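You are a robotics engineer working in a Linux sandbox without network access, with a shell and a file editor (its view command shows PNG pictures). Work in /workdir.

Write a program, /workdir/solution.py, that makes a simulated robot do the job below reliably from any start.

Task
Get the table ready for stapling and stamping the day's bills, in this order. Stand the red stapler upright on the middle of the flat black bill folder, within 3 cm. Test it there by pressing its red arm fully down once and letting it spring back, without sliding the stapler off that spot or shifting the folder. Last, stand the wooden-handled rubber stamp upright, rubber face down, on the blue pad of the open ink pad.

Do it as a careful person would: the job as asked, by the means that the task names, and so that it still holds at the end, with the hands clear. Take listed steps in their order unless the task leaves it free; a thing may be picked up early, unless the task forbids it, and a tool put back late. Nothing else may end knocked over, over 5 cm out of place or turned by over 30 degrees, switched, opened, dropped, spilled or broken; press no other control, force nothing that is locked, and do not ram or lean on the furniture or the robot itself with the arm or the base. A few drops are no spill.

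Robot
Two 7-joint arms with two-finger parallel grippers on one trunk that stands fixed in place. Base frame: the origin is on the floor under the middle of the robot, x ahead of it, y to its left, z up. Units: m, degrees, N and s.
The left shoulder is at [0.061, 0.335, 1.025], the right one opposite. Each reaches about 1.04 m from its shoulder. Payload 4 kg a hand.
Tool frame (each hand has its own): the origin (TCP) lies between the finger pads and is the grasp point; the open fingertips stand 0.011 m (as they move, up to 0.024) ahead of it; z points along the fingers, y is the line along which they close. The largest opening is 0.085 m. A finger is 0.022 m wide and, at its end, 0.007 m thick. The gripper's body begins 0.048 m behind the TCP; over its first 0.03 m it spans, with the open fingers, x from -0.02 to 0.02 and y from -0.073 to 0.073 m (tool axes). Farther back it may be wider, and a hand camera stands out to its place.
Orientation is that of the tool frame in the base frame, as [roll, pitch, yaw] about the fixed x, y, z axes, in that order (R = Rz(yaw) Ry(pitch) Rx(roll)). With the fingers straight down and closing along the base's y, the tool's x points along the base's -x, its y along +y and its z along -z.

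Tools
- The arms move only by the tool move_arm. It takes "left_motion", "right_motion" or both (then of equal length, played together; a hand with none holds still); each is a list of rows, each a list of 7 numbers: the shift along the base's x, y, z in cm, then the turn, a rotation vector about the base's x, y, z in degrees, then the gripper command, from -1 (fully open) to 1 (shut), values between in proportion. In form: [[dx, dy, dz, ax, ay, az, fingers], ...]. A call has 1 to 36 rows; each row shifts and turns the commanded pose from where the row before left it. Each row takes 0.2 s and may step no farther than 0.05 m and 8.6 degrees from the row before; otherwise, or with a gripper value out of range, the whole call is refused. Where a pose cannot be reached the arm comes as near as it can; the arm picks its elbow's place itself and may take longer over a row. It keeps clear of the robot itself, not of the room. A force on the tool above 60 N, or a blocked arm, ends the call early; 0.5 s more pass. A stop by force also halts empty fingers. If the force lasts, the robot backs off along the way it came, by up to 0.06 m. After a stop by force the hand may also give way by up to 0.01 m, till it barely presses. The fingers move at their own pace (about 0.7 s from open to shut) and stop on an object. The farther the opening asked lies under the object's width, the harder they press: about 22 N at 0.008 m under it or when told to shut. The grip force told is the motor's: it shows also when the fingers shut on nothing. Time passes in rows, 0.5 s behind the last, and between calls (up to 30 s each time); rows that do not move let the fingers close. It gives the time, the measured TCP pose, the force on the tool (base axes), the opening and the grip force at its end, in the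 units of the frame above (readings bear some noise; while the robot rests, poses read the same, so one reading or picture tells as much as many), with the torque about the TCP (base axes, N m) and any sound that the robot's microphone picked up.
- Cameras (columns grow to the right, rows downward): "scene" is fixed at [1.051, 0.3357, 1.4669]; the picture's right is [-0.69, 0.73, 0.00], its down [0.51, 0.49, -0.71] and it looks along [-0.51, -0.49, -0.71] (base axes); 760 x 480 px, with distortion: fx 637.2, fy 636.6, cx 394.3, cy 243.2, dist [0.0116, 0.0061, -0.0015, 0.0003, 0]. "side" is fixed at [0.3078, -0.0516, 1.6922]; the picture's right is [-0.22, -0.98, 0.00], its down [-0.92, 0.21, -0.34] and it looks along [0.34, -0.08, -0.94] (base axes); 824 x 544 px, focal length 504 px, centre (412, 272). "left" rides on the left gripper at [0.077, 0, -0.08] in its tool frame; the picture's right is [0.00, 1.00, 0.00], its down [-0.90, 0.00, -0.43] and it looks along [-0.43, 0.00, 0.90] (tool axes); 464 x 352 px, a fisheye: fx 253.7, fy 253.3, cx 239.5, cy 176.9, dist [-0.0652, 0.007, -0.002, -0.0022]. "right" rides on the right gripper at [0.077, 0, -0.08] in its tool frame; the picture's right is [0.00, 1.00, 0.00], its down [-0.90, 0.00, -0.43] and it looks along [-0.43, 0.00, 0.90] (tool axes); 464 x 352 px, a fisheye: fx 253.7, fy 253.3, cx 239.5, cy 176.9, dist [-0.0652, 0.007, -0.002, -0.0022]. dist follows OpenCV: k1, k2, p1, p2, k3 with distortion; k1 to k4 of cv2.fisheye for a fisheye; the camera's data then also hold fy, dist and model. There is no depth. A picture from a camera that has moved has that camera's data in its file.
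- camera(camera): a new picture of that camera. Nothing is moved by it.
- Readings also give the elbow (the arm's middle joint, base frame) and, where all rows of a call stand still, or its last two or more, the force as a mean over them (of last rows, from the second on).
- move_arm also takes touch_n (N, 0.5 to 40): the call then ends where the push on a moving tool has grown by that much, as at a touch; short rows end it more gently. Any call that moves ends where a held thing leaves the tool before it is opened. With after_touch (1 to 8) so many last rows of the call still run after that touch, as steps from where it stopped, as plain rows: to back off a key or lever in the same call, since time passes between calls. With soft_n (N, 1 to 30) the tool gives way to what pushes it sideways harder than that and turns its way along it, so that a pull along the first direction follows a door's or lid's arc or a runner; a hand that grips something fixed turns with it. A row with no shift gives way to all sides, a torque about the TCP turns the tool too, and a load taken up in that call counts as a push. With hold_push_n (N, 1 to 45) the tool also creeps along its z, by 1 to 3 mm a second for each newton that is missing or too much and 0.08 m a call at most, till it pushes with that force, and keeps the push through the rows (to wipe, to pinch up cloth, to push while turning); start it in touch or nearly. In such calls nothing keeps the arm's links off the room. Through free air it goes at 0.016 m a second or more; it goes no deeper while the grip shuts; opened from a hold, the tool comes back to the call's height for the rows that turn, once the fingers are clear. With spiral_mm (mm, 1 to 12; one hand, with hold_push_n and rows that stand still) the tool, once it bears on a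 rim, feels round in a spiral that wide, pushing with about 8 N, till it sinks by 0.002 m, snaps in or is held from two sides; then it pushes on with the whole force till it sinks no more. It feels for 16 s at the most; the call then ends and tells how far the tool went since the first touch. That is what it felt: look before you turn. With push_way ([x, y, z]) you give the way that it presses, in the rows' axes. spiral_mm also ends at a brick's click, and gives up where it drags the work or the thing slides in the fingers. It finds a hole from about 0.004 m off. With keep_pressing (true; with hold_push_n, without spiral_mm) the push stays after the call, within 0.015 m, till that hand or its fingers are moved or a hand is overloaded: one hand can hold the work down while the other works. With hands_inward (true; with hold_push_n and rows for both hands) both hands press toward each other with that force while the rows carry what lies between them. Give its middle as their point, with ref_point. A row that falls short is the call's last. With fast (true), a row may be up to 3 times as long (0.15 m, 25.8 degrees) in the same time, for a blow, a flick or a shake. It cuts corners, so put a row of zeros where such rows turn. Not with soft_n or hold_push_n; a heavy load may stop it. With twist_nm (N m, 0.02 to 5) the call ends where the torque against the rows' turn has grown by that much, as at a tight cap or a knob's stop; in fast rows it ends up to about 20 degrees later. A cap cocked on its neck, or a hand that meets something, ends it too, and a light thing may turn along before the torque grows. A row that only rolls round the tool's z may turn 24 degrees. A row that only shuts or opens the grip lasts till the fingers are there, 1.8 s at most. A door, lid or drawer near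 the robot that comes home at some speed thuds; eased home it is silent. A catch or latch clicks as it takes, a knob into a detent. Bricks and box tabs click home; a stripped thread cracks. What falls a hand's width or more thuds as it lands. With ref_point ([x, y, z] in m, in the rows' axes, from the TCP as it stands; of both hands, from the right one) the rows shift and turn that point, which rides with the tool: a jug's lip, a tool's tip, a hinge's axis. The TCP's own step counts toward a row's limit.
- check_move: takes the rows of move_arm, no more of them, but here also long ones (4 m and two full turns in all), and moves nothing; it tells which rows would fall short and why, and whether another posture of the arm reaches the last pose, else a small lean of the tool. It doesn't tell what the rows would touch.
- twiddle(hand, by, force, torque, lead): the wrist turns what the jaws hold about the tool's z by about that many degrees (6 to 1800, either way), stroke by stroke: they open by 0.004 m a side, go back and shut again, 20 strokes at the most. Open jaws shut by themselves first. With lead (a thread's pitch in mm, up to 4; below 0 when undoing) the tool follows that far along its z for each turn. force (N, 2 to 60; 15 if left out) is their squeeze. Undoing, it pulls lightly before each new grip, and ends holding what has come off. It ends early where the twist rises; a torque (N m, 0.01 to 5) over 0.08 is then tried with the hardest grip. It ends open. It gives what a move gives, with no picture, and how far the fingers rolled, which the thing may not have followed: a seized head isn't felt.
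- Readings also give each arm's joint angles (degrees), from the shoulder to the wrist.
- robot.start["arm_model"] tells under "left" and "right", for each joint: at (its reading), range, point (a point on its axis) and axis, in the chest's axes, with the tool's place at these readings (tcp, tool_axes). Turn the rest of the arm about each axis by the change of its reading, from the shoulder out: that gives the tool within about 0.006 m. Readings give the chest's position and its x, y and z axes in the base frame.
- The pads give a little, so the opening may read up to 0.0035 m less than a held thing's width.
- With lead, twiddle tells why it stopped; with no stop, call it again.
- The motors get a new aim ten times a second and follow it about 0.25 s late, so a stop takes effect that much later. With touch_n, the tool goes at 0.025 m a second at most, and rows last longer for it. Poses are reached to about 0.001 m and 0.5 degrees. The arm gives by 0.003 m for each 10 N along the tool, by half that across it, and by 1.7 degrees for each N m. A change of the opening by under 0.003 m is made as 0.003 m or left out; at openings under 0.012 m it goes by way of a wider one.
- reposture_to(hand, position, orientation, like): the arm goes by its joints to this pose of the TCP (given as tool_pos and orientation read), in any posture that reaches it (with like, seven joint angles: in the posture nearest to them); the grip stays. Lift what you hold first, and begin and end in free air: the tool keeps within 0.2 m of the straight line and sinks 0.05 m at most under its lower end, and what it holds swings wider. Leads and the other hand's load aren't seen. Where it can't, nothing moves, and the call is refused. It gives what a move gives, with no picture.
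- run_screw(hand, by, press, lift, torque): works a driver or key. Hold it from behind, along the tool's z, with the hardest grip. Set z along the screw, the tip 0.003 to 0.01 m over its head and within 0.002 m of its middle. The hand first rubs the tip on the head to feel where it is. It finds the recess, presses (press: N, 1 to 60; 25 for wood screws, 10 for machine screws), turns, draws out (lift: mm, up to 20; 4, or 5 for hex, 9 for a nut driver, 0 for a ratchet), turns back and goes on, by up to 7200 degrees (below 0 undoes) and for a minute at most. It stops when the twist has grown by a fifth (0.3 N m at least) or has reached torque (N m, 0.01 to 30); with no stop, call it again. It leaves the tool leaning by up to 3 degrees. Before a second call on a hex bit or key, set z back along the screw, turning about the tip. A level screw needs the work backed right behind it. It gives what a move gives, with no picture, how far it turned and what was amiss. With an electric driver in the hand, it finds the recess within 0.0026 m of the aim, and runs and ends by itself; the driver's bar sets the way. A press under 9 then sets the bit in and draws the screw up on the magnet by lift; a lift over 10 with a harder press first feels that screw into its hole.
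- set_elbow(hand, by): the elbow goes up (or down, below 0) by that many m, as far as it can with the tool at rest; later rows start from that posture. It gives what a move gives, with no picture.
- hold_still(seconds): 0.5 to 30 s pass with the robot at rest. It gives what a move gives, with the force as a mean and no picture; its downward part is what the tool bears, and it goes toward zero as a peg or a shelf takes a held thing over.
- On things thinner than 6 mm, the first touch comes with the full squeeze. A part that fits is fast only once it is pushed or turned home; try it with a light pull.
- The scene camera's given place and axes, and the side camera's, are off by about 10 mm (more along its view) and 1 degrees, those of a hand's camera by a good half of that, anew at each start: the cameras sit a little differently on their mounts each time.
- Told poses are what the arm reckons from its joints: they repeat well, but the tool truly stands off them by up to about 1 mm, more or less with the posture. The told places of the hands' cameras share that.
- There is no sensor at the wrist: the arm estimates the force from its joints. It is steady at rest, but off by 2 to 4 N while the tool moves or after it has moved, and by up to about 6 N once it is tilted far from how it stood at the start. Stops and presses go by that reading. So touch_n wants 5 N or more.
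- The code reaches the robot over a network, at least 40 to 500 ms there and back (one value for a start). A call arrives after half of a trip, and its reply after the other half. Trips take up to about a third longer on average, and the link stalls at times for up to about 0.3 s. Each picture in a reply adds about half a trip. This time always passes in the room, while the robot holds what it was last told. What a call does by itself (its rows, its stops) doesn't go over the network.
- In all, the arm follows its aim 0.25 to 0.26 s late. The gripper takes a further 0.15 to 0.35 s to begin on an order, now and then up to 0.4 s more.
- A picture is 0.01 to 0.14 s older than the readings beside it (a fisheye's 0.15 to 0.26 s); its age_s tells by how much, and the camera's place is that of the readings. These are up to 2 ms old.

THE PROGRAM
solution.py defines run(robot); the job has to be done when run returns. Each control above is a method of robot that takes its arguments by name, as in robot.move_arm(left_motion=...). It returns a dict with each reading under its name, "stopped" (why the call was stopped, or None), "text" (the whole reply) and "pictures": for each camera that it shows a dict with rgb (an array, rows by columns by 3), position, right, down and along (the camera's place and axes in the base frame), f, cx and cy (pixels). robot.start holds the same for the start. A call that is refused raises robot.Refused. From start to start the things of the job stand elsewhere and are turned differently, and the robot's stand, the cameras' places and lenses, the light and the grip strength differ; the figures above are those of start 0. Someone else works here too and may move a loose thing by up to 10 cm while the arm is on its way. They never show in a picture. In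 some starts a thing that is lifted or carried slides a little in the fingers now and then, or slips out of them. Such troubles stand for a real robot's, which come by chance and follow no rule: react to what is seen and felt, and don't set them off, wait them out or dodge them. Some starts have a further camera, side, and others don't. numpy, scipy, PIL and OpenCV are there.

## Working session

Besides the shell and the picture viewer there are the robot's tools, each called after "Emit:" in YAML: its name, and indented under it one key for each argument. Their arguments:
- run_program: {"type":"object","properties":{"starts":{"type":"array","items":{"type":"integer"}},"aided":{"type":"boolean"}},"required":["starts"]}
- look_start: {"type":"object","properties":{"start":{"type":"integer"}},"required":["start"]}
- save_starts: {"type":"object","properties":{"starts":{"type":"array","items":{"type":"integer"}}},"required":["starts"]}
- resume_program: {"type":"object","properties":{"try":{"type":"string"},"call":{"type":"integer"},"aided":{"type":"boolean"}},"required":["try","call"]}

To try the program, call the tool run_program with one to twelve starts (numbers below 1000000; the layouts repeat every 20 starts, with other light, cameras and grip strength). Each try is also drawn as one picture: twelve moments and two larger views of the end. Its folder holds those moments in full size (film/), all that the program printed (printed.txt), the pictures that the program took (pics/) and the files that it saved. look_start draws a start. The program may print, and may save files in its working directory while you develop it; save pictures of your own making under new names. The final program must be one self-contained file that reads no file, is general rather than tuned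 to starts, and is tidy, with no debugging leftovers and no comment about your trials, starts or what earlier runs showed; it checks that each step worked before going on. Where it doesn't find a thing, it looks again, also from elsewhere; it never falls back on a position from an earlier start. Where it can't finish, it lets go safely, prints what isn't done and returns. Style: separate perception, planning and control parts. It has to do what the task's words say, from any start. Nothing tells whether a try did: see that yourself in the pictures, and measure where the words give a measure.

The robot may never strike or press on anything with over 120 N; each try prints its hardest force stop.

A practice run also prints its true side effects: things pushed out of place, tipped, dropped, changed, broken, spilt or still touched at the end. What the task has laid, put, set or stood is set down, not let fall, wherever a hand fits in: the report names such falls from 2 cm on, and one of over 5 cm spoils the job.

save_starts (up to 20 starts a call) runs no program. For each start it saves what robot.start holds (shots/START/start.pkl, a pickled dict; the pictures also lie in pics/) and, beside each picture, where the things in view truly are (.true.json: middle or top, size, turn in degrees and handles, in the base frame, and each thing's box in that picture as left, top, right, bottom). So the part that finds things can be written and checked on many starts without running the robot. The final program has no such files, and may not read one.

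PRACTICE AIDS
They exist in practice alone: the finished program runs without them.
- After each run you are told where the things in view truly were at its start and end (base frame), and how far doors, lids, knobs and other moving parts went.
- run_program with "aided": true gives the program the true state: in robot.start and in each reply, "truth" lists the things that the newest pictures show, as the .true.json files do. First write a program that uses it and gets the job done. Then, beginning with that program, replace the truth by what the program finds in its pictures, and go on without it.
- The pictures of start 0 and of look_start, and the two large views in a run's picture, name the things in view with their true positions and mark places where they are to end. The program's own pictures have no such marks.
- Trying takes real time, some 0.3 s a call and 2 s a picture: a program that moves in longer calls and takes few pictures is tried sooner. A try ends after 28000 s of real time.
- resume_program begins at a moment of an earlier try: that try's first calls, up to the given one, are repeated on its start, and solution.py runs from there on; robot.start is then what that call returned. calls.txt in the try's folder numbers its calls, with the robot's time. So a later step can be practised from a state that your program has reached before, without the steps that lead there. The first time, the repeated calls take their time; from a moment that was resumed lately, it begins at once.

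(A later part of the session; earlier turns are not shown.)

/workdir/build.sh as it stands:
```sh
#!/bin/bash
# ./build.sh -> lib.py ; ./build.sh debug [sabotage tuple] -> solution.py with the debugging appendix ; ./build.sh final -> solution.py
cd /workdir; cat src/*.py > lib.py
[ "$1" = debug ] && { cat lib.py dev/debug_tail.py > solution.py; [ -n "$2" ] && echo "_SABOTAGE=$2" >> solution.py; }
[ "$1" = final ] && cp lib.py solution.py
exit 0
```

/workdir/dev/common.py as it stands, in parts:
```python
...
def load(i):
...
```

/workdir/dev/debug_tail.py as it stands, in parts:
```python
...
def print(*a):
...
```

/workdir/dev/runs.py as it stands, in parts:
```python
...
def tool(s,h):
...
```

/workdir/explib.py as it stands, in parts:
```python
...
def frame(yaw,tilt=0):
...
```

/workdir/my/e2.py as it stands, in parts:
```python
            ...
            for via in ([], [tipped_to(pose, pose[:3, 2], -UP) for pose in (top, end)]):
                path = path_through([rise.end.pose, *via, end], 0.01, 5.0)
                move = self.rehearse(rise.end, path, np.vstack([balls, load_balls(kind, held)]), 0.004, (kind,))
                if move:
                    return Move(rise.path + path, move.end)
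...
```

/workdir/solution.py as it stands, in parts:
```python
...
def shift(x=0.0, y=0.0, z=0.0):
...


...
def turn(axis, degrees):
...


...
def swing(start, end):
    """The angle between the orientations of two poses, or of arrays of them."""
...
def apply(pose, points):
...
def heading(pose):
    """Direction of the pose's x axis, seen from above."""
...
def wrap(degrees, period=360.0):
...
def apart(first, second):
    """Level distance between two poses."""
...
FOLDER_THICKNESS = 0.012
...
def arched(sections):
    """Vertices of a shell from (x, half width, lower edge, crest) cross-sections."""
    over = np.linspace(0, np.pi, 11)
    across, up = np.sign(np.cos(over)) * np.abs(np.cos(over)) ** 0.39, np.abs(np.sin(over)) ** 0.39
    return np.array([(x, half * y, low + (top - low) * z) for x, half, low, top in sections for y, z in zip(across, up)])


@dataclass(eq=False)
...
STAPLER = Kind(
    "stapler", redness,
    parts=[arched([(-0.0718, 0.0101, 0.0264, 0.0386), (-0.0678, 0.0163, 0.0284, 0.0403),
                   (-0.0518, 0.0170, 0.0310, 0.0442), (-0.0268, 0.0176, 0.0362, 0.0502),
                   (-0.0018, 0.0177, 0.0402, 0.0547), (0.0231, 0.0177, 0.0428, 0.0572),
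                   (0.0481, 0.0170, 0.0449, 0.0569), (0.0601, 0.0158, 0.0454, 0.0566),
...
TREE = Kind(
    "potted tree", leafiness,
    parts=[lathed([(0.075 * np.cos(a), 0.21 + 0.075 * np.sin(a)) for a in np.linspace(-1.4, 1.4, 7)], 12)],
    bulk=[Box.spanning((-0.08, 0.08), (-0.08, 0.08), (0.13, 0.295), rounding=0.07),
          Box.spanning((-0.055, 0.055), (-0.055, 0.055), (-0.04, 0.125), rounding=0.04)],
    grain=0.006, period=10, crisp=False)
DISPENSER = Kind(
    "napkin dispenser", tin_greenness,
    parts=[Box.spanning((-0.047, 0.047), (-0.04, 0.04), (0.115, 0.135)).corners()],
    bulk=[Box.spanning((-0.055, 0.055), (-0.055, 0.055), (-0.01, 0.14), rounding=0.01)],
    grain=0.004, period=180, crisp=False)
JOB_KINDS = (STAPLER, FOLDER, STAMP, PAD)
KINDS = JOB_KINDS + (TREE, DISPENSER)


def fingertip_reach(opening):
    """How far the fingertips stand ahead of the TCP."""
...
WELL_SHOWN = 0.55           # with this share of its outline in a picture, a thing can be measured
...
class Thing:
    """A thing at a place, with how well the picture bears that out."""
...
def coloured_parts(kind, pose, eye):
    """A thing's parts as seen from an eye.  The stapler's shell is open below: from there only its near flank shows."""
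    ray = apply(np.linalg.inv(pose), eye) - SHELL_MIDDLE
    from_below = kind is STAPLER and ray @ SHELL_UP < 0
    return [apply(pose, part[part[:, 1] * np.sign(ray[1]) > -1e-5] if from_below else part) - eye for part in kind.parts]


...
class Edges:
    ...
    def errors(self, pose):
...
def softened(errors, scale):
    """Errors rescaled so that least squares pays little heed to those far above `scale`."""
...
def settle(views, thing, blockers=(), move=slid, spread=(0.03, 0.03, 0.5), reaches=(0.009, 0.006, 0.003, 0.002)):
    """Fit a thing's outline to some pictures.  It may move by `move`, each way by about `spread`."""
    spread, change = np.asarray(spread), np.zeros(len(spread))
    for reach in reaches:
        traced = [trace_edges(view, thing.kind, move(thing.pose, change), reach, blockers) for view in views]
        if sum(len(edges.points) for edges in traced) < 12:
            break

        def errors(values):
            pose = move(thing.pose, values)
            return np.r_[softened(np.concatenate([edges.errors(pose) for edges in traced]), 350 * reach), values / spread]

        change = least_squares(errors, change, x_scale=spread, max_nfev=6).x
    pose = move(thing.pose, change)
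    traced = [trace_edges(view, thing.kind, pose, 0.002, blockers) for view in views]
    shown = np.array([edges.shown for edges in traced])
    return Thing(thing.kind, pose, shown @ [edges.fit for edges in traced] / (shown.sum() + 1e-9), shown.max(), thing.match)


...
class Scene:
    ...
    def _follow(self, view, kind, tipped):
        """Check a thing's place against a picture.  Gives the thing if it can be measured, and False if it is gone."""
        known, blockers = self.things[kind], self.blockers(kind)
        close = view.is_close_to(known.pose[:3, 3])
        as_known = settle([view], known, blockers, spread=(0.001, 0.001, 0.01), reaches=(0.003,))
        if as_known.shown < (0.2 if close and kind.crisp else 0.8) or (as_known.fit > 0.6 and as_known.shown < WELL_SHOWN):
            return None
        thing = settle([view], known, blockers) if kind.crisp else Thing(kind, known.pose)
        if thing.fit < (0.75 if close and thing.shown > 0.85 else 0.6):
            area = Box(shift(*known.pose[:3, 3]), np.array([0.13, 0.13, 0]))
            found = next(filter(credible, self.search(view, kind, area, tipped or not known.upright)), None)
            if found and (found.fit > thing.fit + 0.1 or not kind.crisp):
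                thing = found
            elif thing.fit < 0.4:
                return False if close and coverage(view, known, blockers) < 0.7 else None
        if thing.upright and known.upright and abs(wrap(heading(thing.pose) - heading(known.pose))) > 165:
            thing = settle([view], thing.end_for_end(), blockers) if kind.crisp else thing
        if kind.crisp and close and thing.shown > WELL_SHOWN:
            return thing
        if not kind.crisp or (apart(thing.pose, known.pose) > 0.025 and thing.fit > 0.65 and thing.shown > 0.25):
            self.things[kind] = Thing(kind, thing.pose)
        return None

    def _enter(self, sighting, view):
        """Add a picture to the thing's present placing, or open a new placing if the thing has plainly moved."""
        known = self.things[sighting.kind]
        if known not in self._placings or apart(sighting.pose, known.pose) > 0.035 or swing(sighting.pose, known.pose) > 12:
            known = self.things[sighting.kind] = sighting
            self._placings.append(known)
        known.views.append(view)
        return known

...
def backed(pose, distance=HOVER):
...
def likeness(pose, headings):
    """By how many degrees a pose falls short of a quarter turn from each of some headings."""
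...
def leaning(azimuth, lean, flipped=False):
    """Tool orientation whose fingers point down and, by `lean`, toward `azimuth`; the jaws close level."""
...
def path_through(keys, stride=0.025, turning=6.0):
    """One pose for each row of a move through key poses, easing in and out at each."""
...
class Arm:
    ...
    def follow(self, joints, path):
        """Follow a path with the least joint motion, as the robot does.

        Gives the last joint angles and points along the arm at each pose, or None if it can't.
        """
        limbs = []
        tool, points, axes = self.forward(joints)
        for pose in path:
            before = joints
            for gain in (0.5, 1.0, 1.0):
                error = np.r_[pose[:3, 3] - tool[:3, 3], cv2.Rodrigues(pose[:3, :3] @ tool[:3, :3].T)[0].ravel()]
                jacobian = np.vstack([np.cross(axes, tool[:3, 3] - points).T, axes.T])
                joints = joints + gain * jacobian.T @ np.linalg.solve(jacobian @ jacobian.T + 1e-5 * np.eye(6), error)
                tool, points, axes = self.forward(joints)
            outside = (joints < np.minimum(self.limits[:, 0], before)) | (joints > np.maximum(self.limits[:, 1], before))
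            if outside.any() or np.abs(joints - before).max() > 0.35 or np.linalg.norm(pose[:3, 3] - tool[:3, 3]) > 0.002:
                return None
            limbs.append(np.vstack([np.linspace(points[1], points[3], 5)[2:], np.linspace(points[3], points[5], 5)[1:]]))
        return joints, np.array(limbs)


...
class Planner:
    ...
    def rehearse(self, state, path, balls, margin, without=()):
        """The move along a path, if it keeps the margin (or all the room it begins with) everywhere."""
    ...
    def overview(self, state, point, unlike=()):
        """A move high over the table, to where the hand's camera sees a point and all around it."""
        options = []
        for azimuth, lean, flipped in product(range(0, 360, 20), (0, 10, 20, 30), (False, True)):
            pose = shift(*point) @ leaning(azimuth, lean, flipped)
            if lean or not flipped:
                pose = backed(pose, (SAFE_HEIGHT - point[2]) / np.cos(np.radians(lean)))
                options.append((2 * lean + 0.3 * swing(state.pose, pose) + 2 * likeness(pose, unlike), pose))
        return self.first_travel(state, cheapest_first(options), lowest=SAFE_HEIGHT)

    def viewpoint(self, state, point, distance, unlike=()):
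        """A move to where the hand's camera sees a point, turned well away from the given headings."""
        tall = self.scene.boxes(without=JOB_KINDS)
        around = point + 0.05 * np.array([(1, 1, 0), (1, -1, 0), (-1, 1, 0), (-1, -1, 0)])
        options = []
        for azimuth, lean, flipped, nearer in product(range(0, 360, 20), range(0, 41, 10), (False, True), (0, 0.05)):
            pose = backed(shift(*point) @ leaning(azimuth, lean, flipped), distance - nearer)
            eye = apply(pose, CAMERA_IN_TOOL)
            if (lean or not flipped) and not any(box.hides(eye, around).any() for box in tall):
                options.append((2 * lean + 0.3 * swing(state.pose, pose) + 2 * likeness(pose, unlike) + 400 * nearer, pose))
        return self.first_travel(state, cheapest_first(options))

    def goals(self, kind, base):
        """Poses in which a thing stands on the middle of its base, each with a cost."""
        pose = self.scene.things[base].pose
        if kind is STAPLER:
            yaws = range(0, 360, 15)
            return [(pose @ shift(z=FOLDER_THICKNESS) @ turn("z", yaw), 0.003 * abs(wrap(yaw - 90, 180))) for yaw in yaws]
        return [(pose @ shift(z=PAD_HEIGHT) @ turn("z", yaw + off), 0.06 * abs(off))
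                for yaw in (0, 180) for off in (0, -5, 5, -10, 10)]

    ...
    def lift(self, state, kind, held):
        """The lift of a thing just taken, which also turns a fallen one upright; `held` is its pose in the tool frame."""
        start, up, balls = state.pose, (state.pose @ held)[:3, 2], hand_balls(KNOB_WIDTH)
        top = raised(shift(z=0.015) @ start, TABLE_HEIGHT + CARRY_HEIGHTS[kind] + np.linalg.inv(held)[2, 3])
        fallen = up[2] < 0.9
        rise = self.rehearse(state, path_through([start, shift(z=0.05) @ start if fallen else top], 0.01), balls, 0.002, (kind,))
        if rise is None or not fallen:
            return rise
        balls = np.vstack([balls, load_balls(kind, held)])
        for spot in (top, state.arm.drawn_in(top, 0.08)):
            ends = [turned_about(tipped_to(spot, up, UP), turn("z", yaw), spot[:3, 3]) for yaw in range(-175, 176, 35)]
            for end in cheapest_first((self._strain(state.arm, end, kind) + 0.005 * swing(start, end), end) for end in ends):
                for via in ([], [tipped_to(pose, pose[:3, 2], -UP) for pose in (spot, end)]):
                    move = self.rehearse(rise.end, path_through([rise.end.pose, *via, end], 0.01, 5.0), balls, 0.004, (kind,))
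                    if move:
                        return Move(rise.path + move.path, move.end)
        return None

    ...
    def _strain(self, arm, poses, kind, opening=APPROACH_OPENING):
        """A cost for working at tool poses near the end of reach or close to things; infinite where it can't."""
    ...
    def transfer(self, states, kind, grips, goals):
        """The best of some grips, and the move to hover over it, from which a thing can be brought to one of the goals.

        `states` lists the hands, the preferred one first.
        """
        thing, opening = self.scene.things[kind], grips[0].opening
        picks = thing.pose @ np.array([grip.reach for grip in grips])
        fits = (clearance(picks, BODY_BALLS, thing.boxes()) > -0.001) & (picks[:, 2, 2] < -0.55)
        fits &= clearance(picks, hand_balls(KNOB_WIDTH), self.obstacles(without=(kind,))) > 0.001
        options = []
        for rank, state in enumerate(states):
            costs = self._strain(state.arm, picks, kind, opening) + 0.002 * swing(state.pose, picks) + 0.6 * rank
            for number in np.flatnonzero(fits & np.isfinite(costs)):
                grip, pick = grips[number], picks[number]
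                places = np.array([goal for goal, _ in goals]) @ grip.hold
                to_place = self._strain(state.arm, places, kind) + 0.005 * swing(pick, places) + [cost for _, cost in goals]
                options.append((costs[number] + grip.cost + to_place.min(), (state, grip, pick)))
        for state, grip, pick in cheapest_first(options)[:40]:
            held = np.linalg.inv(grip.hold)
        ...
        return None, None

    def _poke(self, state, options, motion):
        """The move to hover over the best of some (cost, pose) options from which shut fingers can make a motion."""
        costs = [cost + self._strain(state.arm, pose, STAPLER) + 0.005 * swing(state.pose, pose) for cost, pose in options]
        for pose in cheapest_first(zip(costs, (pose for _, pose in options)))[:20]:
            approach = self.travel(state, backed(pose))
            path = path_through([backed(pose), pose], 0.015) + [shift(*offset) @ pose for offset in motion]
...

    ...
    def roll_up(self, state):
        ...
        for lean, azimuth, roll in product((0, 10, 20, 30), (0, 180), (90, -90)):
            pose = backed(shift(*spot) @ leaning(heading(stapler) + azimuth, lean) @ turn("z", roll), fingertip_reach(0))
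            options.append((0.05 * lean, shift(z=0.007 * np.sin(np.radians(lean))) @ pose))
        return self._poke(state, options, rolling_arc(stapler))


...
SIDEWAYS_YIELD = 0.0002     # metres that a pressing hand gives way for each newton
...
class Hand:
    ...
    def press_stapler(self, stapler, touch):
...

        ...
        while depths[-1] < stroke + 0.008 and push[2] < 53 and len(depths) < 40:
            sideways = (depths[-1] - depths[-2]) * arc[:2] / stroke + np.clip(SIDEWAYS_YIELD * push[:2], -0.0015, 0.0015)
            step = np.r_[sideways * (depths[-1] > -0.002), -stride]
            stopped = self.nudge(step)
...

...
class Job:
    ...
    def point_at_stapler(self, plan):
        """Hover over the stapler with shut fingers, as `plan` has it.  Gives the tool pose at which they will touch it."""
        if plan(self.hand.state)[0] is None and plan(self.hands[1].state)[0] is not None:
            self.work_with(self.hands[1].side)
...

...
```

```bash
cd /workdir && grep -l "KINDS" dev/*.py | head; python3 - <<'E'
import glob
def sub(old,new):
    hits=[p for p in glob.glob('/workdir/src/*.py') if old in open(p).read()]
    assert len(hits)==1 and open(hits[0]).read().count(old)==1,(old,hits)
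    s=open(hits[0]).read(); open(hits[0],'w').write(s.replace(old,new))
sub("KINDS = JOB_KINDS + (TREE, DISPENSER)\n","")
sub("""    return np.array([(x, half * y, low + (top - low) * z) for x, half, low, top in sections for y, z in zip(across, up)])
""","""    return np.array([(x, half * y, low + (top - low) * z)
                     for x, half, low, top in sections for y, z in zip(across, up)])
""")
sub("""    return [apply(pose, part[part[:, 1] * np.sign(ray[1]) > -1e-5] if from_below else part) - eye for part in kind.parts]
""","""    parts = [part[part[:, 1] * np.sign(ray[1]) > -1e-5] if from_below else part for part in kind.parts]
    return [apply(pose, part) - eye for part in parts]
""")
sub("""            return np.r_[softened(np.concatenate([edges.errors(pose) for edges in traced]), 350 * reach), values / spread]
""","""            misses = np.concatenate([edges.errors(pose) for edges in traced])
            return np.r_[softened(misses, 350 * reach), values / spread]
""")
sub("""    return Thing(thing.kind, pose, shown @ [edges.fit for edges in traced] / (shown.sum() + 1e-9), shown.max(), thing.match)
""","""    fit = shown @ [edges.fit for edges in traced] / (shown.sum() + 1e-9)
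    return Thing(thing.kind, pose, fit, shown.max(), thing.match)
""")
sub("""        if as_known.shown < (0.2 if close and kind.crisp else 0.8) or (as_known.fit > 0.6 and as_known.shown < WELL_SHOWN):
""","""        hidden = as_known.shown < (0.2 if close and kind.crisp else 0.8)
        if hidden or (as_known.fit > 0.6 and as_known.shown < WELL_SHOWN):
""")
sub("""        if known not in self._placings or apart(sighting.pose, known.pose) > 0.035 or swing(sighting.pose, known.pose) > 12:
""","""        moved = apart(sighting.pose, known.pose) > 0.035 or swing(sighting.pose, known.pose) > 12
        if moved or known not in self._placings:
""")
sub("""            outside = (joints < np.minimum(self.limits[:, 0], before)) | (joints > np.maximum(self.limits[:, 1], before))
            if outside.any() or np.abs(joints - before).max() > 0.35 or np.linalg.norm(pose[:3, 3] - tool[:3, 3]) > 0.002:
                return None
            limbs.append(np.vstack([np.linspace(points[1], points[3], 5)[2:], np.linspace(points[3], points[5], 5)[1:]]))
""","""            low, high = np.minimum(self.limits[:, 0], before), np.maximum(self.limits[:, 1], before)
            strained = (joints < low) | (joints > high) | (np.abs(joints - before) > 0.35)
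            if strained.any() or np.linalg.norm(pose[:3, 3] - tool[:3, 3]) > 0.002:
                return None
            shoulder, elbow, wrist = points[[1, 3, 5]]
            limbs.append(np.vstack([np.linspace(shoulder, elbow, 5)[2:], np.linspace(elbow, wrist, 5)[1:]]))
""")
sub("""                options.append((2 * lean + 0.3 * swing(state.pose, pose) + 2 * likeness(pose, unlike) + 400 * nearer, pose))
""","""                cost = 2 * lean + 0.3 * swing(state.pose, pose) + 2 * likeness(pose, unlike) + 400 * nearer
                options.append((cost, pose))
""")
sub("""            yaws = range(0, 360, 15)
            return [(pose @ shift(z=FOLDER_THICKNESS) @ turn("z", yaw), 0.003 * abs(wrap(yaw - 90, 180))) for yaw in yaws]
""","""            return [(pose @ shift(z=FOLDER_THICKNESS) @ turn("z", yaw), 0.003 * abs(wrap(yaw - 90, 180)))
                    for yaw in range(0, 360, 15)]
""")
sub('''        """The lift of a thing just taken, which also turns a fallen one upright; `held` is its pose in the tool frame."""
''','''        """The lift of a thing just taken, which also rights a fallen one; `held` is its pose in the tool frame."""
''')
sub("""        rise = self.rehearse(state, path_through([start, shift(z=0.05) @ start if fallen else top], 0.01), balls, 0.002, (kind,))
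""","""        path = path_through([start, shift(z=0.05) @ start if fallen else top], 0.01)
        rise = self.rehearse(state, path, balls, 0.002, (kind,))
""")
sub("""            for end in cheapest_first((self._strain(state.arm, end, kind) + 0.005 * swing(start, end), end) for end in ends):
""","""            costs = [self._strain(state.arm, end, kind) + 0.005 * swing(start, end) for end in ends]
            for end in cheapest_first(zip(costs, ends)):
""")
sub("""                    move = self.rehearse(rise.end, path_through([rise.end.pose, *via, end], 0.01, 5.0), balls, 0.004, (kind,))
""","""                    path = path_through([rise.end.pose, *via, end], 0.01, 5.0)
                    move = self.rehearse(rise.end, path, balls, 0.004, (kind,))
""")
sub("""                to_place = self._strain(state.arm, places, kind) + 0.005 * swing(pick, places) + [cost for _, cost in goals]
""","""                to_place = self._strain(state.arm, places, kind) + 0.005 * swing(pick, places) + goal_costs
""")
sub("""                places = np.array([goal for goal, _ in goals]) @ grip.hold
""","""                places = goal_poses @ grip.hold
""")
sub("""        options = []
        for rank, state in enumerate(states):
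""","""        goal_poses, goal_costs = np.array([goal for goal, _ in goals]), [cost for _, cost in goals]
        options = []
        for rank, state in enumerate(states):
""")
sub("""        costs = [cost + self._strain(state.arm, pose, STAPLER) + 0.005 * swing(state.pose, pose) for cost, pose in options]
        for pose in cheapest_first(zip(costs, (pose for _, pose in options)))[:20]:
""","""        options = [(cost + self._strain(state.arm, pose, STAPLER) + 0.005 * swing(state.pose, pose), pose)
                   for cost, pose in options]
        for pose in cheapest_first(options)[:20]:
""")
sub("""            pose = backed(shift(*spot) @ leaning(heading(stapler) + azimuth, lean) @ turn("z", roll), fingertip_reach(0))
            options.append((0.05 * lean, shift(z=0.007 * np.sin(np.radians(lean))) @ pose))
""","""            tip = shift(*spot) @ leaning(heading(stapler) + azimuth, lean) @ turn("z", roll)
            options.append((0.05 * lean, shift(z=0.007 * np.sin(np.radians(lean))) @ backed(tip, fingertip_reach(0))))
""")
sub("""            sideways = (depths[-1] - depths[-2]) * arc[:2] / stroke + np.clip(SIDEWAYS_YIELD * push[:2], -0.0015, 0.0015)
""","""            give = np.clip(SIDEWAYS_YIELD * push[:2], -0.0015, 0.0015)
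            sideways = (depths[-1] - depths[-2]) * arc[:2] / stroke + give
""")
sub('''        """Hover over the stapler with shut fingers, as `plan` has it.  Gives the tool pose at which they will touch it."""
''','''        """Hover over the stapler with shut fingers, as `plan` has it.  Gives the tool pose at which they touch it."""
''')
E
./build.sh final; awk 'length>120 {print FILENAME": "FNR": "length}' solution.py; python3 -c "import solution"; grep -n -B3 -A3 "JOB_KINDS = " solution.py; wc -l solution.py
```

```text
dev/layouts.py
dev/replay_views.py
dev/test_detect.py
dev/test_moved.py
dev/test_plan.py
dev/test_survey.py
248-    bulk=[Box.spanning((-0.055, 0.055), (-0.055, 0.055), (-0.01, 0.14), rounding=0.01)],
249-    grain=0.004, period=180, crisp=False)
250-
251:JOB_KINDS = (STAPLER, FOLDER, STAMP, PAD)
252-
253-
254-def fingertip_reach(opening):
1706 solution.py
```

Emit:
run_program:
  starts: [100,101,102,103,104,105,106,107,108,109,110,111]

```text
start 100: the program ran to its end; ended at 196 s after 93 calls; force stops 0; side effects: none; picture: runs/020_start100/film.png
truly, at the start (base frame, m): stapler middle [0.731, -0.01, 0.766], turned -90.0 degrees; bill folder middle [0.506, -0.1, 0.756], turned -176.0 degrees; stapler arm middle [0.731, -0.012, 0.791], turned to -0.0 degrees (shut 0.0, open 9.0); rubber stamp middle [0.746, -0.123, 0.789], turned -171.0 degrees; ink pad top [0.903, -0.138, 0.764], turned 93.0 degrees; napkin dispenser middle [0.656, -0.285, 0.817], turned 166.0 degrees; small potted tree middle [0.696, -0.405, 0.892], turned 180.0 degrees
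truly, at the end (base frame, m): stapler middle [0.506, -0.103, 0.778], turned -86.0 degrees; bill folder middle [0.506, -0.101, 0.756], turned -176.0 degrees; stapler arm middle [0.506, -0.104, 0.803], turned to -0.0 degrees (shut 0.0, open 9.0); rubber stamp middle [0.904, -0.137, 0.803], turned -87.0 degrees; ink pad top [0.903, -0.138, 0.764], turned 93.0 degrees; small potted tree middle [0.696, -0.405, 0.892], turned 180.0 degrees; napkin dispenser middle [0.656, -0.285, 0.817], turned 166.0 degrees
truly, parts that move: stapler arm turns from 0 (shut) to 9 (open) degrees: -0 at the start, -0 to 9 on the way, -0 at the end
The job is done.

start 101: the program ran to its end; ended at 270 s after 113 calls; force stops 0; side effects: none; picture: runs/020_start101/film.png
truly, at the start (base frame, m): stapler middle [0.684, 0.093, 0.766], turned -45.0 degrees; bill folder middle [0.589, -0.129, 0.756], turned -131.0 degrees; stapler arm middle [0.685, 0.092, 0.791], turned to -0.0 degrees (shut 0.0, open 9.0); rubber stamp middle [0.704, -0.022, 0.789], turned -92.0 degrees; ink pad top [0.892, 0.053, 0.764], turned 144.0 degrees; napkin dispenser middle [0.826, -0.154, 0.817], turned -149.0 degrees
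truly, at the end (base frame, m): stapler middle [0.589, -0.129, 0.778], turned -40.0 degrees; bill folder middle [0.59, -0.13, 0.756], turned -131.0 degrees; stapler arm middle [0.59, -0.13, 0.803], turned to -0.0 degrees (shut 0.0, open 9.0); rubber stamp middle [0.893, 0.053, 0.803], turned -36.0 degrees; ink pad top [0.892, 0.053, 0.764], turned 144.0 degrees
truly, parts that move: stapler arm turns from 0 (shut) to 9 (open) degrees: -0 at the start, -0 to 9 on the way, -0 at the end
Setback: the fingers met something on the way to the stapler.
The job is done.

start 102: the program ran to its end; ended at 161 s after 89 calls; force stops 0; side effects: none; picture: runs/020_start102/film.png
truly, at the start (base frame, m): stapler middle [0.626, 0.04, 0.766], turned -90.0 degrees; bill folder middle [0.401, -0.05, 0.756], turned -176.0 degrees; stapler arm middle [0.626, 0.038, 0.791], turned to -0.0 degrees (shut 0.0, open 9.0); rubber stamp middle [0.747, -0.015, 0.789], turned 117.0 degrees; ink pad top [0.746, -0.114, 0.764], turned 180.0 degrees; napkin dispenser middle [0.551, -0.235, 0.817], turned 166.0 degrees; small potted tree middle [0.591, -0.355, 0.892], turned 180.0 degrees; ink pad middle [0.746, -0.15, 0.758], turned 180.0 degrees
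truly, at the end (base frame, m): stapler middle [0.402, -0.051, 0.778], turned -86.0 degrees; bill folder middle [0.401, -0.051, 0.756], turned -176.0 degrees; stapler arm middle [0.402, -0.052, 0.803], turned to -0.0 degrees (shut 0.0, open 9.0); rubber stamp middle [0.746, -0.113, 0.803], turned 179.0 degrees; ink pad top [0.746, -0.114, 0.764], turned 180.0 degrees; small potted tree middle [0.591, -0.355, 0.892], turned 180.0 degrees; napkin dispenser middle [0.551, -0.235, 0.817], turned 166.0 degrees
truly, parts that move: stapler arm turns from 0 (shut) to 9 (open) degrees: -0 at the start, -0 to 9 on the way, -0 at the end
The job is done.

start 103: the program ran to its end; ended at 184 s after 89 calls; force stops 0; side effects: none; picture: runs/020_start103/film.png
truly, at the start (base frame, m): stapler middle [0.55, 0.004, 0.766], turned -90.0 degrees; bill folder middle [0.378, -0.112, 0.756], turned 91.0 degrees; stapler arm middle [0.55, 0.002, 0.791], turned to -0.0 degrees (shut 0.0, open 9.0); rubber stamp middle [0.748, -0.083, 0.789], turned -18.0 degrees; ink pad top [0.652, -0.168, 0.764], turned -179.0 degrees; small potted tree middle [0.515, -0.391, 0.892], turned 180.0 degrees; napkin dispenser middle [0.475, -0.271, 0.817], turned 166.0 degrees; ink pad middle [0.653, -0.204, 0.758], turned -179.0 degrees
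truly, at the end (base frame, m): stapler middle [0.38, -0.113, 0.778], turned -105.0 degrees; bill folder middle [0.378, -0.113, 0.756], turned 90.0 degrees; stapler arm middle [0.379, -0.114, 0.803], turned to -0.0 degrees (shut 0.0, open 9.0); rubber stamp middle [0.654, -0.169, 0.803], turned -3.0 degrees; ink pad top [0.652, -0.168, 0.764], turned -179.0 degrees; small potted tree middle [0.515, -0.391, 0.892], turned 180.0 degrees; napkin dispenser middle [0.475, -0.271, 0.817], turned 166.0 degrees
truly, parts that move: stapler arm turns from 0 (shut) to 9 (open) degrees: -0 at the start, -0 to 9 on the way, -0 at the end
The job is done.

start 104: the program ran to its end; ended at 156 s after 88 calls; force stops 0; side effects: none; picture: runs/020_start104/film.png
truly, at the start (base frame, m): stapler middle [0.574, 0.04, 0.766], turned -90.0 degrees; bill folder middle [0.349, -0.05, 0.756], turned -176.0 degrees; stapler arm middle [0.574, 0.038, 0.791], turned to -0.0 degrees (shut 0.0, open 9.0); rubber stamp middle [0.678, -0.023, 0.789], turned -155.0 degrees; ink pad top [0.652, -0.132, 0.764], turned -166.0 degrees; small potted tree middle [0.539, -0.355, 0.892], turned 180.0 degrees; napkin dispenser middle [0.499, -0.235, 0.817], turned 166.0 degrees; ink pad middle [0.661, -0.167, 0.758], turned -166.0 degrees
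truly, at the end (base frame, m): stapler middle [0.345, -0.05, 0.778], turned -86.0 degrees; bill folder middle [0.349, -0.051, 0.756], turned -176.0 degrees; stapler arm middle [0.345, -0.051, 0.803], turned to -0.0 degrees (shut 0.0, open 9.0); rubber stamp middle [0.652, -0.13, 0.803], turned -167.0 degrees; ink pad top [0.652, -0.132, 0.764], turned -166.0 degrees; small potted tree middle [0.539, -0.355, 0.892], turned 180.0 degrees; napkin dispenser middle [0.499, -0.235, 0.817], turned 166.0 degrees
truly, parts that move: stapler arm turns from 0 (shut) to 9 (open) degrees: -0 at the start, -0 to 9 on the way, -0 at the end
The job is done.

start 105: the program ran to its end; ended at 235 s after 107 calls; force stops 0; side effects: none; picture: runs/020_start105/film.png
truly, at the start (base frame, m): stapler middle [0.6, 0.042, 0.766], turned -90.0 degrees; bill folder middle [0.375, -0.048, 0.756], turned -176.0 degrees; stapler arm middle [0.6, 0.04, 0.791], turned to -0.0 degrees (shut 0.0, open 9.0); rubber stamp middle [0.581, -0.099, 0.789], turned 82.0 degrees; ink pad top [0.734, -0.023, 0.764], turned 178.0 degrees; napkin dispenser middle [0.525, -0.233, 0.817], turned 166.0 degrees; small potted tree middle [0.565, -0.353, 0.892], turned 180.0 degrees; ink pad middle [0.733, -0.059, 0.758], turned 178.0 degrees
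truly, at the end (base frame, m): stapler middle [0.375, -0.047, 0.778], turned -116.0 degrees; bill folder middle [0.375, -0.05, 0.756], turned -176.0 degrees; stapler arm middle [0.374, -0.048, 0.803], turned to -0.0 degrees (shut 0.0, open 9.0); rubber stamp middle [0.733, -0.024, 0.803], turned 171.0 degrees; ink pad top [0.734, -0.023, 0.764], turned 178.0 degrees; small potted tree middle [0.565, -0.353, 0.892], turned 180.0 degrees; napkin dispenser middle [0.525, -0.233, 0.817], turned 166.0 degrees
truly, parts that move: stapler arm turns from 0 (shut) to 9 (open) degrees: -0 at the start, -0 to 9 on the way, -0 at the end
Setback: the stapler is not between the fingers.
The job is done.

start 106: the program ran to its end; ended at 213 s after 111 calls; force stops 0; side effects: none; picture: runs/020_start106/film.png
truly, at the start (base frame, m): stapler middle [0.67, 0.09, 0.766], turned -45.0 degrees; bill folder middle [0.596, -0.201, 0.756], turned 50.0 degrees; stapler arm middle [0.671, 0.089, 0.791], turned to -0.0 degrees (shut 0.0, open 9.0); rubber stamp middle [0.655, -0.008, 0.789], turned -85.0 degrees; ink pad top [0.863, 0.066, 0.764], turned -135.0 degrees; napkin dispenser middle [0.811, -0.158, 0.817], turned -149.0 degrees
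truly, at the end (base frame, m): stapler middle [0.598, -0.2, 0.778], turned -39.0 degrees; bill folder middle [0.596, -0.202, 0.756], turned 50.0 degrees; stapler arm middle [0.599, -0.201, 0.803], turned to -0.0 degrees (shut 0.0, open 9.0); rubber stamp middle [0.863, 0.067, 0.803], turned -135.0 degrees; ink pad top [0.863, 0.066, 0.764], turned -135.0 degrees
truly, parts that move: stapler arm turns from 0 (shut) to 9 (open) degrees: -0 at the start, -0 to 9 on the way, -0 at the end
Setback: the stapler is not between the fingers.
The job is done.

start 107: the program ran to its end; ended at 191 s after 91 calls; force stops 0; side effects: none; picture: runs/020_start107/film.png
truly, at the start (base frame, m): stapler middle [0.55, 0.053, 0.766], turned -90.0 degrees; bill folder middle [0.325, -0.037, 0.756], turned -176.0 degrees; stapler arm middle [0.55, 0.052, 0.791], turned to -0.0 degrees (shut 0.0, open 9.0); rubber stamp middle [0.467, -0.032, 0.789], turned 107.0 degrees; ink pad top [0.625, -0.2, 0.764], turned 2.0 degrees; napkin dispenser middle [0.475, -0.222, 0.817], turned 166.0 degrees; small potted tree middle [0.515, -0.342, 0.892], turned -180.0 degrees; ink pad middle [0.623, -0.164, 0.758], turned 2.0 degrees
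truly, at the end (base frame, m): stapler middle [0.327, -0.038, 0.778], turned -86.0 degrees; bill folder middle [0.325, -0.038, 0.756], turned -176.0 degrees; stapler arm middle [0.327, -0.039, 0.803], turned to -0.0 degrees (shut 0.0, open 9.0); rubber stamp middle [0.624, -0.202, 0.803], turned -175.0 degrees; ink pad top [0.625, -0.2, 0.764], turned 2.0 degrees; small potted tree middle [0.515, -0.342, 0.892], turned -180.0 degrees; napkin dispenser middle [0.475, -0.222, 0.817], turned 166.0 degrees
truly, parts that move: stapler arm turns from 0 (shut) to 9 (open) degrees: -0 at the start, -0 to 9 on the way, -0 at the end
The job is done.

start 108: the program ran to its end; ended at 157 s after 88 calls; force stops 0; side effects: none; picture: runs/020_start108/film.png
truly, at the start (base frame, m): stapler middle [0.624, 0.04, 0.766], turned -90.0 degrees; bill folder middle [0.399, -0.05, 0.756], turned -176.0 degrees; stapler arm middle [0.624, 0.038, 0.791], turned to -0.0 degrees (shut 0.0, open 9.0); rubber stamp middle [0.789, -0.017, 0.789], turned -156.0 degrees; ink pad top [0.691, -0.211, 0.764], turned 2.0 degrees; napkin dispenser middle [0.549, -0.235, 0.817], turned 166.0 degrees; small potted tree middle [0.589, -0.355, 0.892], turned 180.0 degrees; ink pad middle [0.69, -0.175, 0.758], turned 2.0 degrees
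truly, at the end (base frame, m): stapler middle [0.401, -0.049, 0.778], turned -86.0 degrees; bill folder middle [0.399, -0.05, 0.756], turned -176.0 degrees; stapler arm middle [0.401, -0.051, 0.803], turned to -0.0 degrees (shut 0.0, open 9.0); rubber stamp middle [0.692, -0.208, 0.803], turned -172.0 degrees; ink pad top [0.691, -0.211, 0.764], turned 2.0 degrees; small potted tree middle [0.589, -0.355, 0.892], turned 180.0 degrees; napkin dispenser middle [0.549, -0.235, 0.817], turned 166.0 degrees
truly, parts that move: stapler arm turns from 0 (shut) to 9 (open) degrees: -0 at the start, -0 to 9 on the way, -0 at the end
The job is done.

start 109: the program ran to its end; ended at 213 s after 109 calls; force stops 0; side effects: none; picture: runs/020_start109/film.png
truly, at the start (base frame, m): stapler middle [0.55, -0.063, 0.766], turned -90.0 degrees; bill folder middle [0.306, -0.223, 0.756], turned 173.0 degrees; stapler arm middle [0.55, -0.065, 0.791], turned to -0.0 degrees (shut 0.0, open 9.0); rubber stamp middle [0.549, -0.189, 0.789], turned 71.0 degrees; ink pad top [0.747, -0.187, 0.764], turned 73.0 degrees; napkin dispenser middle [0.475, -0.338, 0.817], turned 166.0 degrees; small potted tree middle [0.515, -0.458, 0.892], turned 180.0 degrees; ink pad middle [0.712, -0.176, 0.758], turned 73.0 degrees
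truly, at the end (base frame, m): stapler middle [0.307, -0.224, 0.778], turned -97.0 degrees; bill folder middle [0.306, -0.225, 0.756], turned 173.0 degrees; stapler arm middle [0.307, -0.225, 0.803], turned to -0.0 degrees (shut 0.0, open 9.0); rubber stamp middle [0.746, -0.188, 0.803], turned 72.0 degrees; ink pad top [0.747, -0.187, 0.764], turned 73.0 degrees; small potted tree middle [0.515, -0.458, 0.892], turned 180.0 degrees; napkin dispenser middle [0.475, -0.338, 0.817], turned 166.0 degrees
truly, parts that move: stapler arm turns from 0 (shut) to 9 (open) degrees: -0 at the start, -0 to 9 on the way, -0 at the end
Setback: the fingers met something on the way to the stapler.
The job is done.

start 110: the program ran to its end; ended at 231 s after 111 calls; force stops 0; side effects: none; picture: runs/020_start110/film.png
truly, at the start (base frame, m): stapler middle [0.594, 0.04, 0.766], turned -90.0 degrees; bill folder middle [0.369, -0.05, 0.756], turned -176.0 degrees; stapler arm middle [0.594, 0.039, 0.791], turned to -0.0 degrees (shut 0.0, open 9.0); rubber stamp middle [0.766, -0.023, 0.789], turned -36.0 degrees; ink pad top [0.714, -0.114, 0.764], turned 180.0 degrees; small potted tree middle [0.559, -0.355, 0.892], turned -180.0 degrees; napkin dispenser middle [0.519, -0.235, 0.817], turned 166.0 degrees; ink pad middle [0.714, -0.15, 0.758], turned 180.0 degrees
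truly, at the end (base frame, m): stapler middle [0.369, -0.051, 0.778], turned -85.0 degrees; bill folder middle [0.369, -0.051, 0.756], turned -176.0 degrees; stapler arm middle [0.369, -0.053, 0.803], turned to -0.0 degrees (shut 0.0, open 9.0); rubber stamp middle [0.712, -0.113, 0.803], turned -3.0 degrees; ink pad top [0.714, -0.114, 0.764], turned -180.0 degrees; small potted tree middle [0.559, -0.355, 0.892], turned -180.0 degrees; napkin dispenser middle [0.519, -0.235, 0.817], turned 166.0 degrees
truly, parts that move: stapler arm turns from 0 (shut) to 9 (open) degrees: -0 at the start, -0 to 9 on the way, -0 at the end
Setback: the left hand did not finish a move: stopped in row 7 (left hand): the held thing left the tool; the commanded pose is now the measured one.
The job is done.

start 111: the program ran to its end; ended at 322 s after 151 calls; force stops 0; side effects: stamp tipped; picture: runs/020_start111/film.png
truly, at the start (base frame, m): stapler middle [0.65, 0.029, 0.766], turned -90.0 degrees; bill folder middle [0.425, -0.061, 0.756], turned -176.0 degrees; stapler arm middle [0.65, 0.027, 0.791], turned to -0.0 degrees (shut 0.0, open 9.0); rubber stamp middle [0.579, -0.033, 0.789], turned 34.0 degrees; ink pad top [0.77, -0.138, 0.764], turned 82.0 degrees; napkin dispenser middle [0.575, -0.246, 0.817], turned 166.0 degrees; small potted tree middle [0.615, -0.366, 0.892], turned 180.0 degrees; ink pad middle [0.734, -0.133, 0.758], turned 82.0 degrees
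truly, at the end (base frame, m): stapler middle [0.425, -0.06, 0.778], turned -86.0 degrees; bill folder middle [0.426, -0.063, 0.756], turned -176.0 degrees; stapler arm middle [0.425, -0.062, 0.803], turned to -0.0 degrees (shut 0.0, open 9.0); rubber stamp middle [0.555, -0.118, 0.766], turned 34.0 degrees; ink pad top [0.77, -0.138, 0.764], turned 82.0 degrees; small potted tree middle [0.615, -0.366, 0.892], turned 180.0 degrees; napkin dispenser middle [0.575, -0.246, 0.817], turned 166.0 degrees
truly, parts that move: stapler arm turns from 0 (shut) to 9 (open) degrees: -0 at the start, -0 to 9 on the way, -0 at the end
Setback: the left hand did not finish a move: stopped in row 10 (left hand): the held thing left the tool; the commanded pose is now the measured one.
Setback: the stamp is not clearly seen.
Setback: no hand can reach the stamp.
Setback: no hand can reach the stamp.
Setback: no hand can reach the stamp.
Setback: no hand can reach the stamp.
Setback: no hand can reach the stamp.
Setback: no hand can reach the stamp.
Not done: standing the stamp on the ink pad; checking that the stapler still stands in its place.
```

View /workdir/runs/020_start111/film.png

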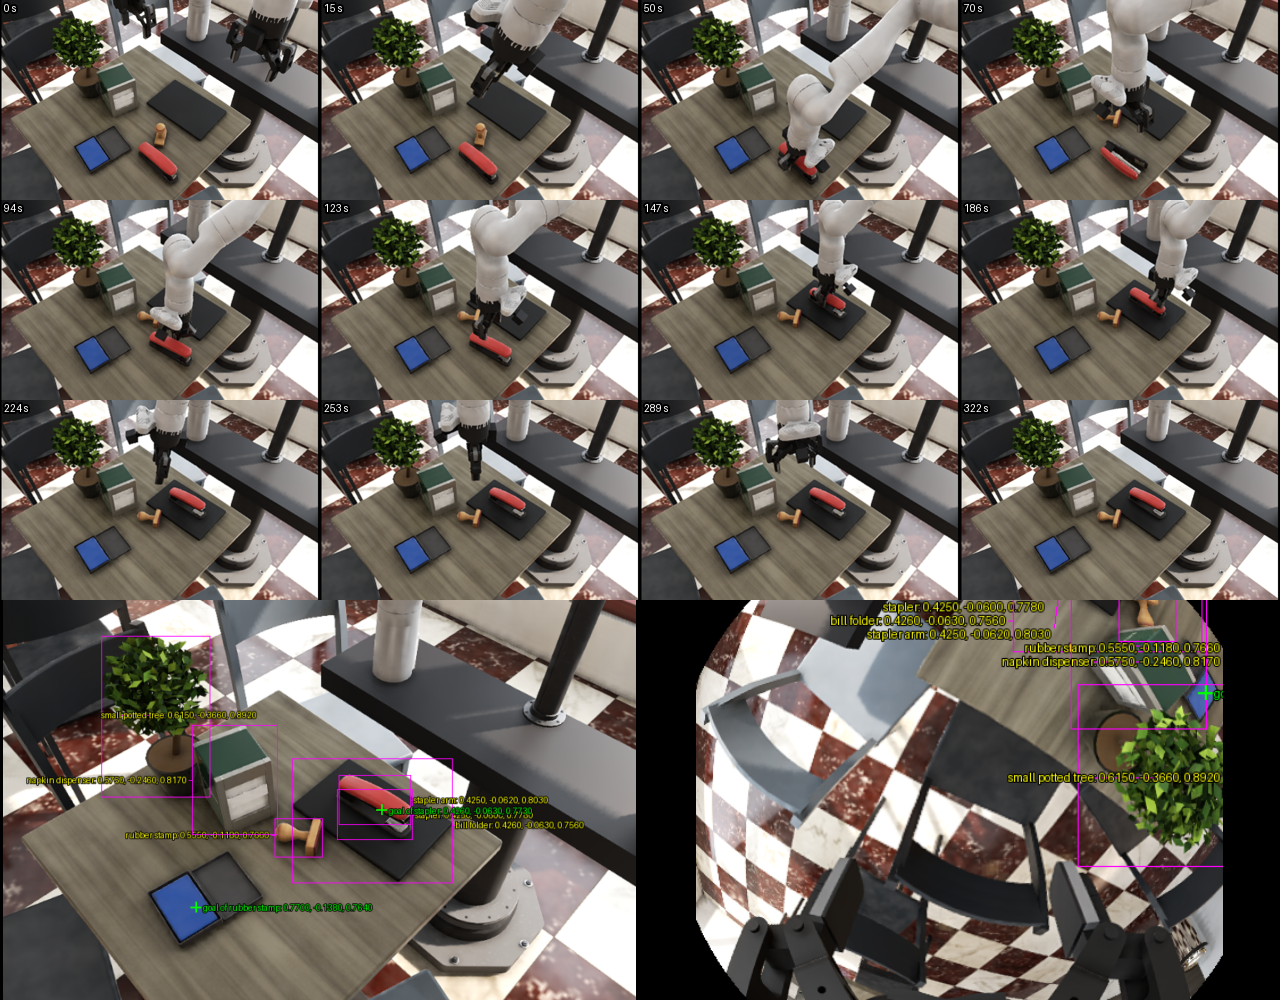

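```bash
cd /workdir && cp solution.py my/solution_v020.py && ls runs/020_start111 runs/020_start111/pics | head -120 | tr '\n' ' '; sed -n 66,110p runs/020_start111/calls.txt | tr '\n' ';'
```

```text
runs/020_start111: calls.txt film film.png pics printed.txt solution.py  runs/020_start111/pics: 000_left.json 000_left.png 000_right.json 000_right.png 000_scene.json 000_scene.png 000_side.json 000_side.png 003_left.json 003_left.png 004_right.json 004_right.png 007_scene.json 007_scene.png 008_side.json 008_side.png 010_left.json 010_left.png 013_left.json 013_left.png 016_left.json 016_left.png 018_left.json 018_left.png 021_left.json 021_left.png 024_left.json 024_left.png 029_left.json 029_left.png 032_left.json 032_left.png 037_left.json 037_left.png 040_left.json 040_left.png 043_left.json 043_left.png 045_left.json 045_left.png 048_left.json 048_left.png 059_left.json 059_left.png 061_left.json 061_left.png 064_left.json 064_left.png 067_left.json 067_left.png 069_left.json 069_left.png 074_left.json 074_left.png 078_left.json 078_left.png 081_left.json 081_left.png 090_left.json 090_left.png 091_left.json 091_left.png 094_left.json 094_left.png 118_left.json 118_left.png 121_left.json 121_left.png 123_left.json 123_left.png 125_left.json 125_left.png 128_left.json 128_left.png 130_left.json 130_left.png 133_left.json 133_left.png 135_left.json 135_left.png 138_left.json 138_left.png 139_scene.json 139_scene.png 140_side.json 140_side.png 142_left.json 142_left.png 144_left.json 144_left.png 147_left.json 147_left.png 148_scene.json 148_scene.png 149_side.json 149_side.png 151_left.json 151_left.png 153_left.json 153_left.png 156_left.json 156_left.png 157_scene.json 157_scene.png 158_side.json 158_side.png 160_left.json 160_left.png 162_left.json 162_left.png 165_left.json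 66 145.7 s move_arm;67 147.2 s move_arm;68 148.8 s move_arm;69 151.3 s move_arm;70 152.6 s move_arm;71 152.8 s camera;72 154.5 s camera;73 157.9 s move_arm;74 158.1 s camera;75 161.8 s move_arm;76 166.2 s move_arm;77 167.6 s move_arm;78 168.9 s move_arm;79 170.3 s move_arm;80 171.6 s move_arm;81 173.0 s move_arm;82 174.3 s move_arm;83 175.7 s move_arm;84 177.0 s move_arm;85 178.3 s move_arm;86 179.6 s move_arm;87 180.9 s move_arm;88 182.3 s move_arm;89 183.6 s move_arm;90 184.9 s move_arm;91 186.2 s move_arm;92 188.9 s move_arm;93 191.4 s move_arm;94 193.4 s move_arm;95 193.6 s camera;96 198.4 s move_arm;97 198.6 s camera;98 202.0 s move_arm;99 202.2 s camera;100 208.6 s move_arm;101 208.8 s camera;102 214.5 s move_arm;103 214.7 s camera;104 219.3 s move_arm;105 219.6 s camera;106 223.5 s move_arm;107 223.7 s camera;108 229.3 s move_arm;109 229.5 s camera;110 235.4 s move_arm;
```

```bash
cd /workdir && sed -n 18,36p runs/020_start111/calls.txt | tr '\n' ';'; ls runs/020_start111/film; python3 - <<'E'
import cv2,json,numpy as np
d='runs/020_start111/pics/'
ims=[]
for n in ['021_left','024_left','029_left','032_left','037_left','040_left']:
    j=json.load(open(d+n+'.json')); print(n,np.round(j['position'],3),np.round(j['along'],2))
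    im=cv2.imread(d+n+'.png'); cv2.putText(im,n,(5,20),0,.6,(0,255,255),2); ims.append(im)
cv2.imwrite('my/m.png',np.vstack([np.hstack(ims[:3]),np.hstack(ims[3:])]))
E
```

```text
18 41.8 s move_arm;19 42.0 s camera;20 44.4 s move_arm;21 45.8 s move_arm;22 50.5 s move_arm;23 50.7 s camera;24 52.4 s move_arm;25 54.8 s move_arm;26 55.0 s camera;27 58.8 s move_arm;28 59.9 s set_elbow;29 61.6 s move_arm;30 61.9 s camera;31 65.1 s move_arm;32 65.3 s camera;33 70.5 s move_arm;34 70.8 s camera;35 73.5 s move_arm;36 73.7 s camera;00_0s.png
01_15s.png
02_50s.png
03_70s.png
04_94s.png
05_123s.png
06_147s.png
07_186s.png
08_224s.png
09_253s.png
10_289s.png
11_322s.png
021_left [0.732 0.048 1.009] [-0.4  -0.14 -0.9 ]
024_left [0.653 0.132 0.95 ] [-0.   -0.58 -0.81]
029_left [0.653 0.114 0.856] [-0.01 -0.58 -0.82]
032_left [0.653 0.114 0.916] [-0.01 -0.58 -0.82]
037_left [0.586 0.088 0.986] [ 0.01 -0.58 -0.81]
040_left [0.597 0.103 1.09 ] [ 0.08 -0.42 -0.9 ]
```

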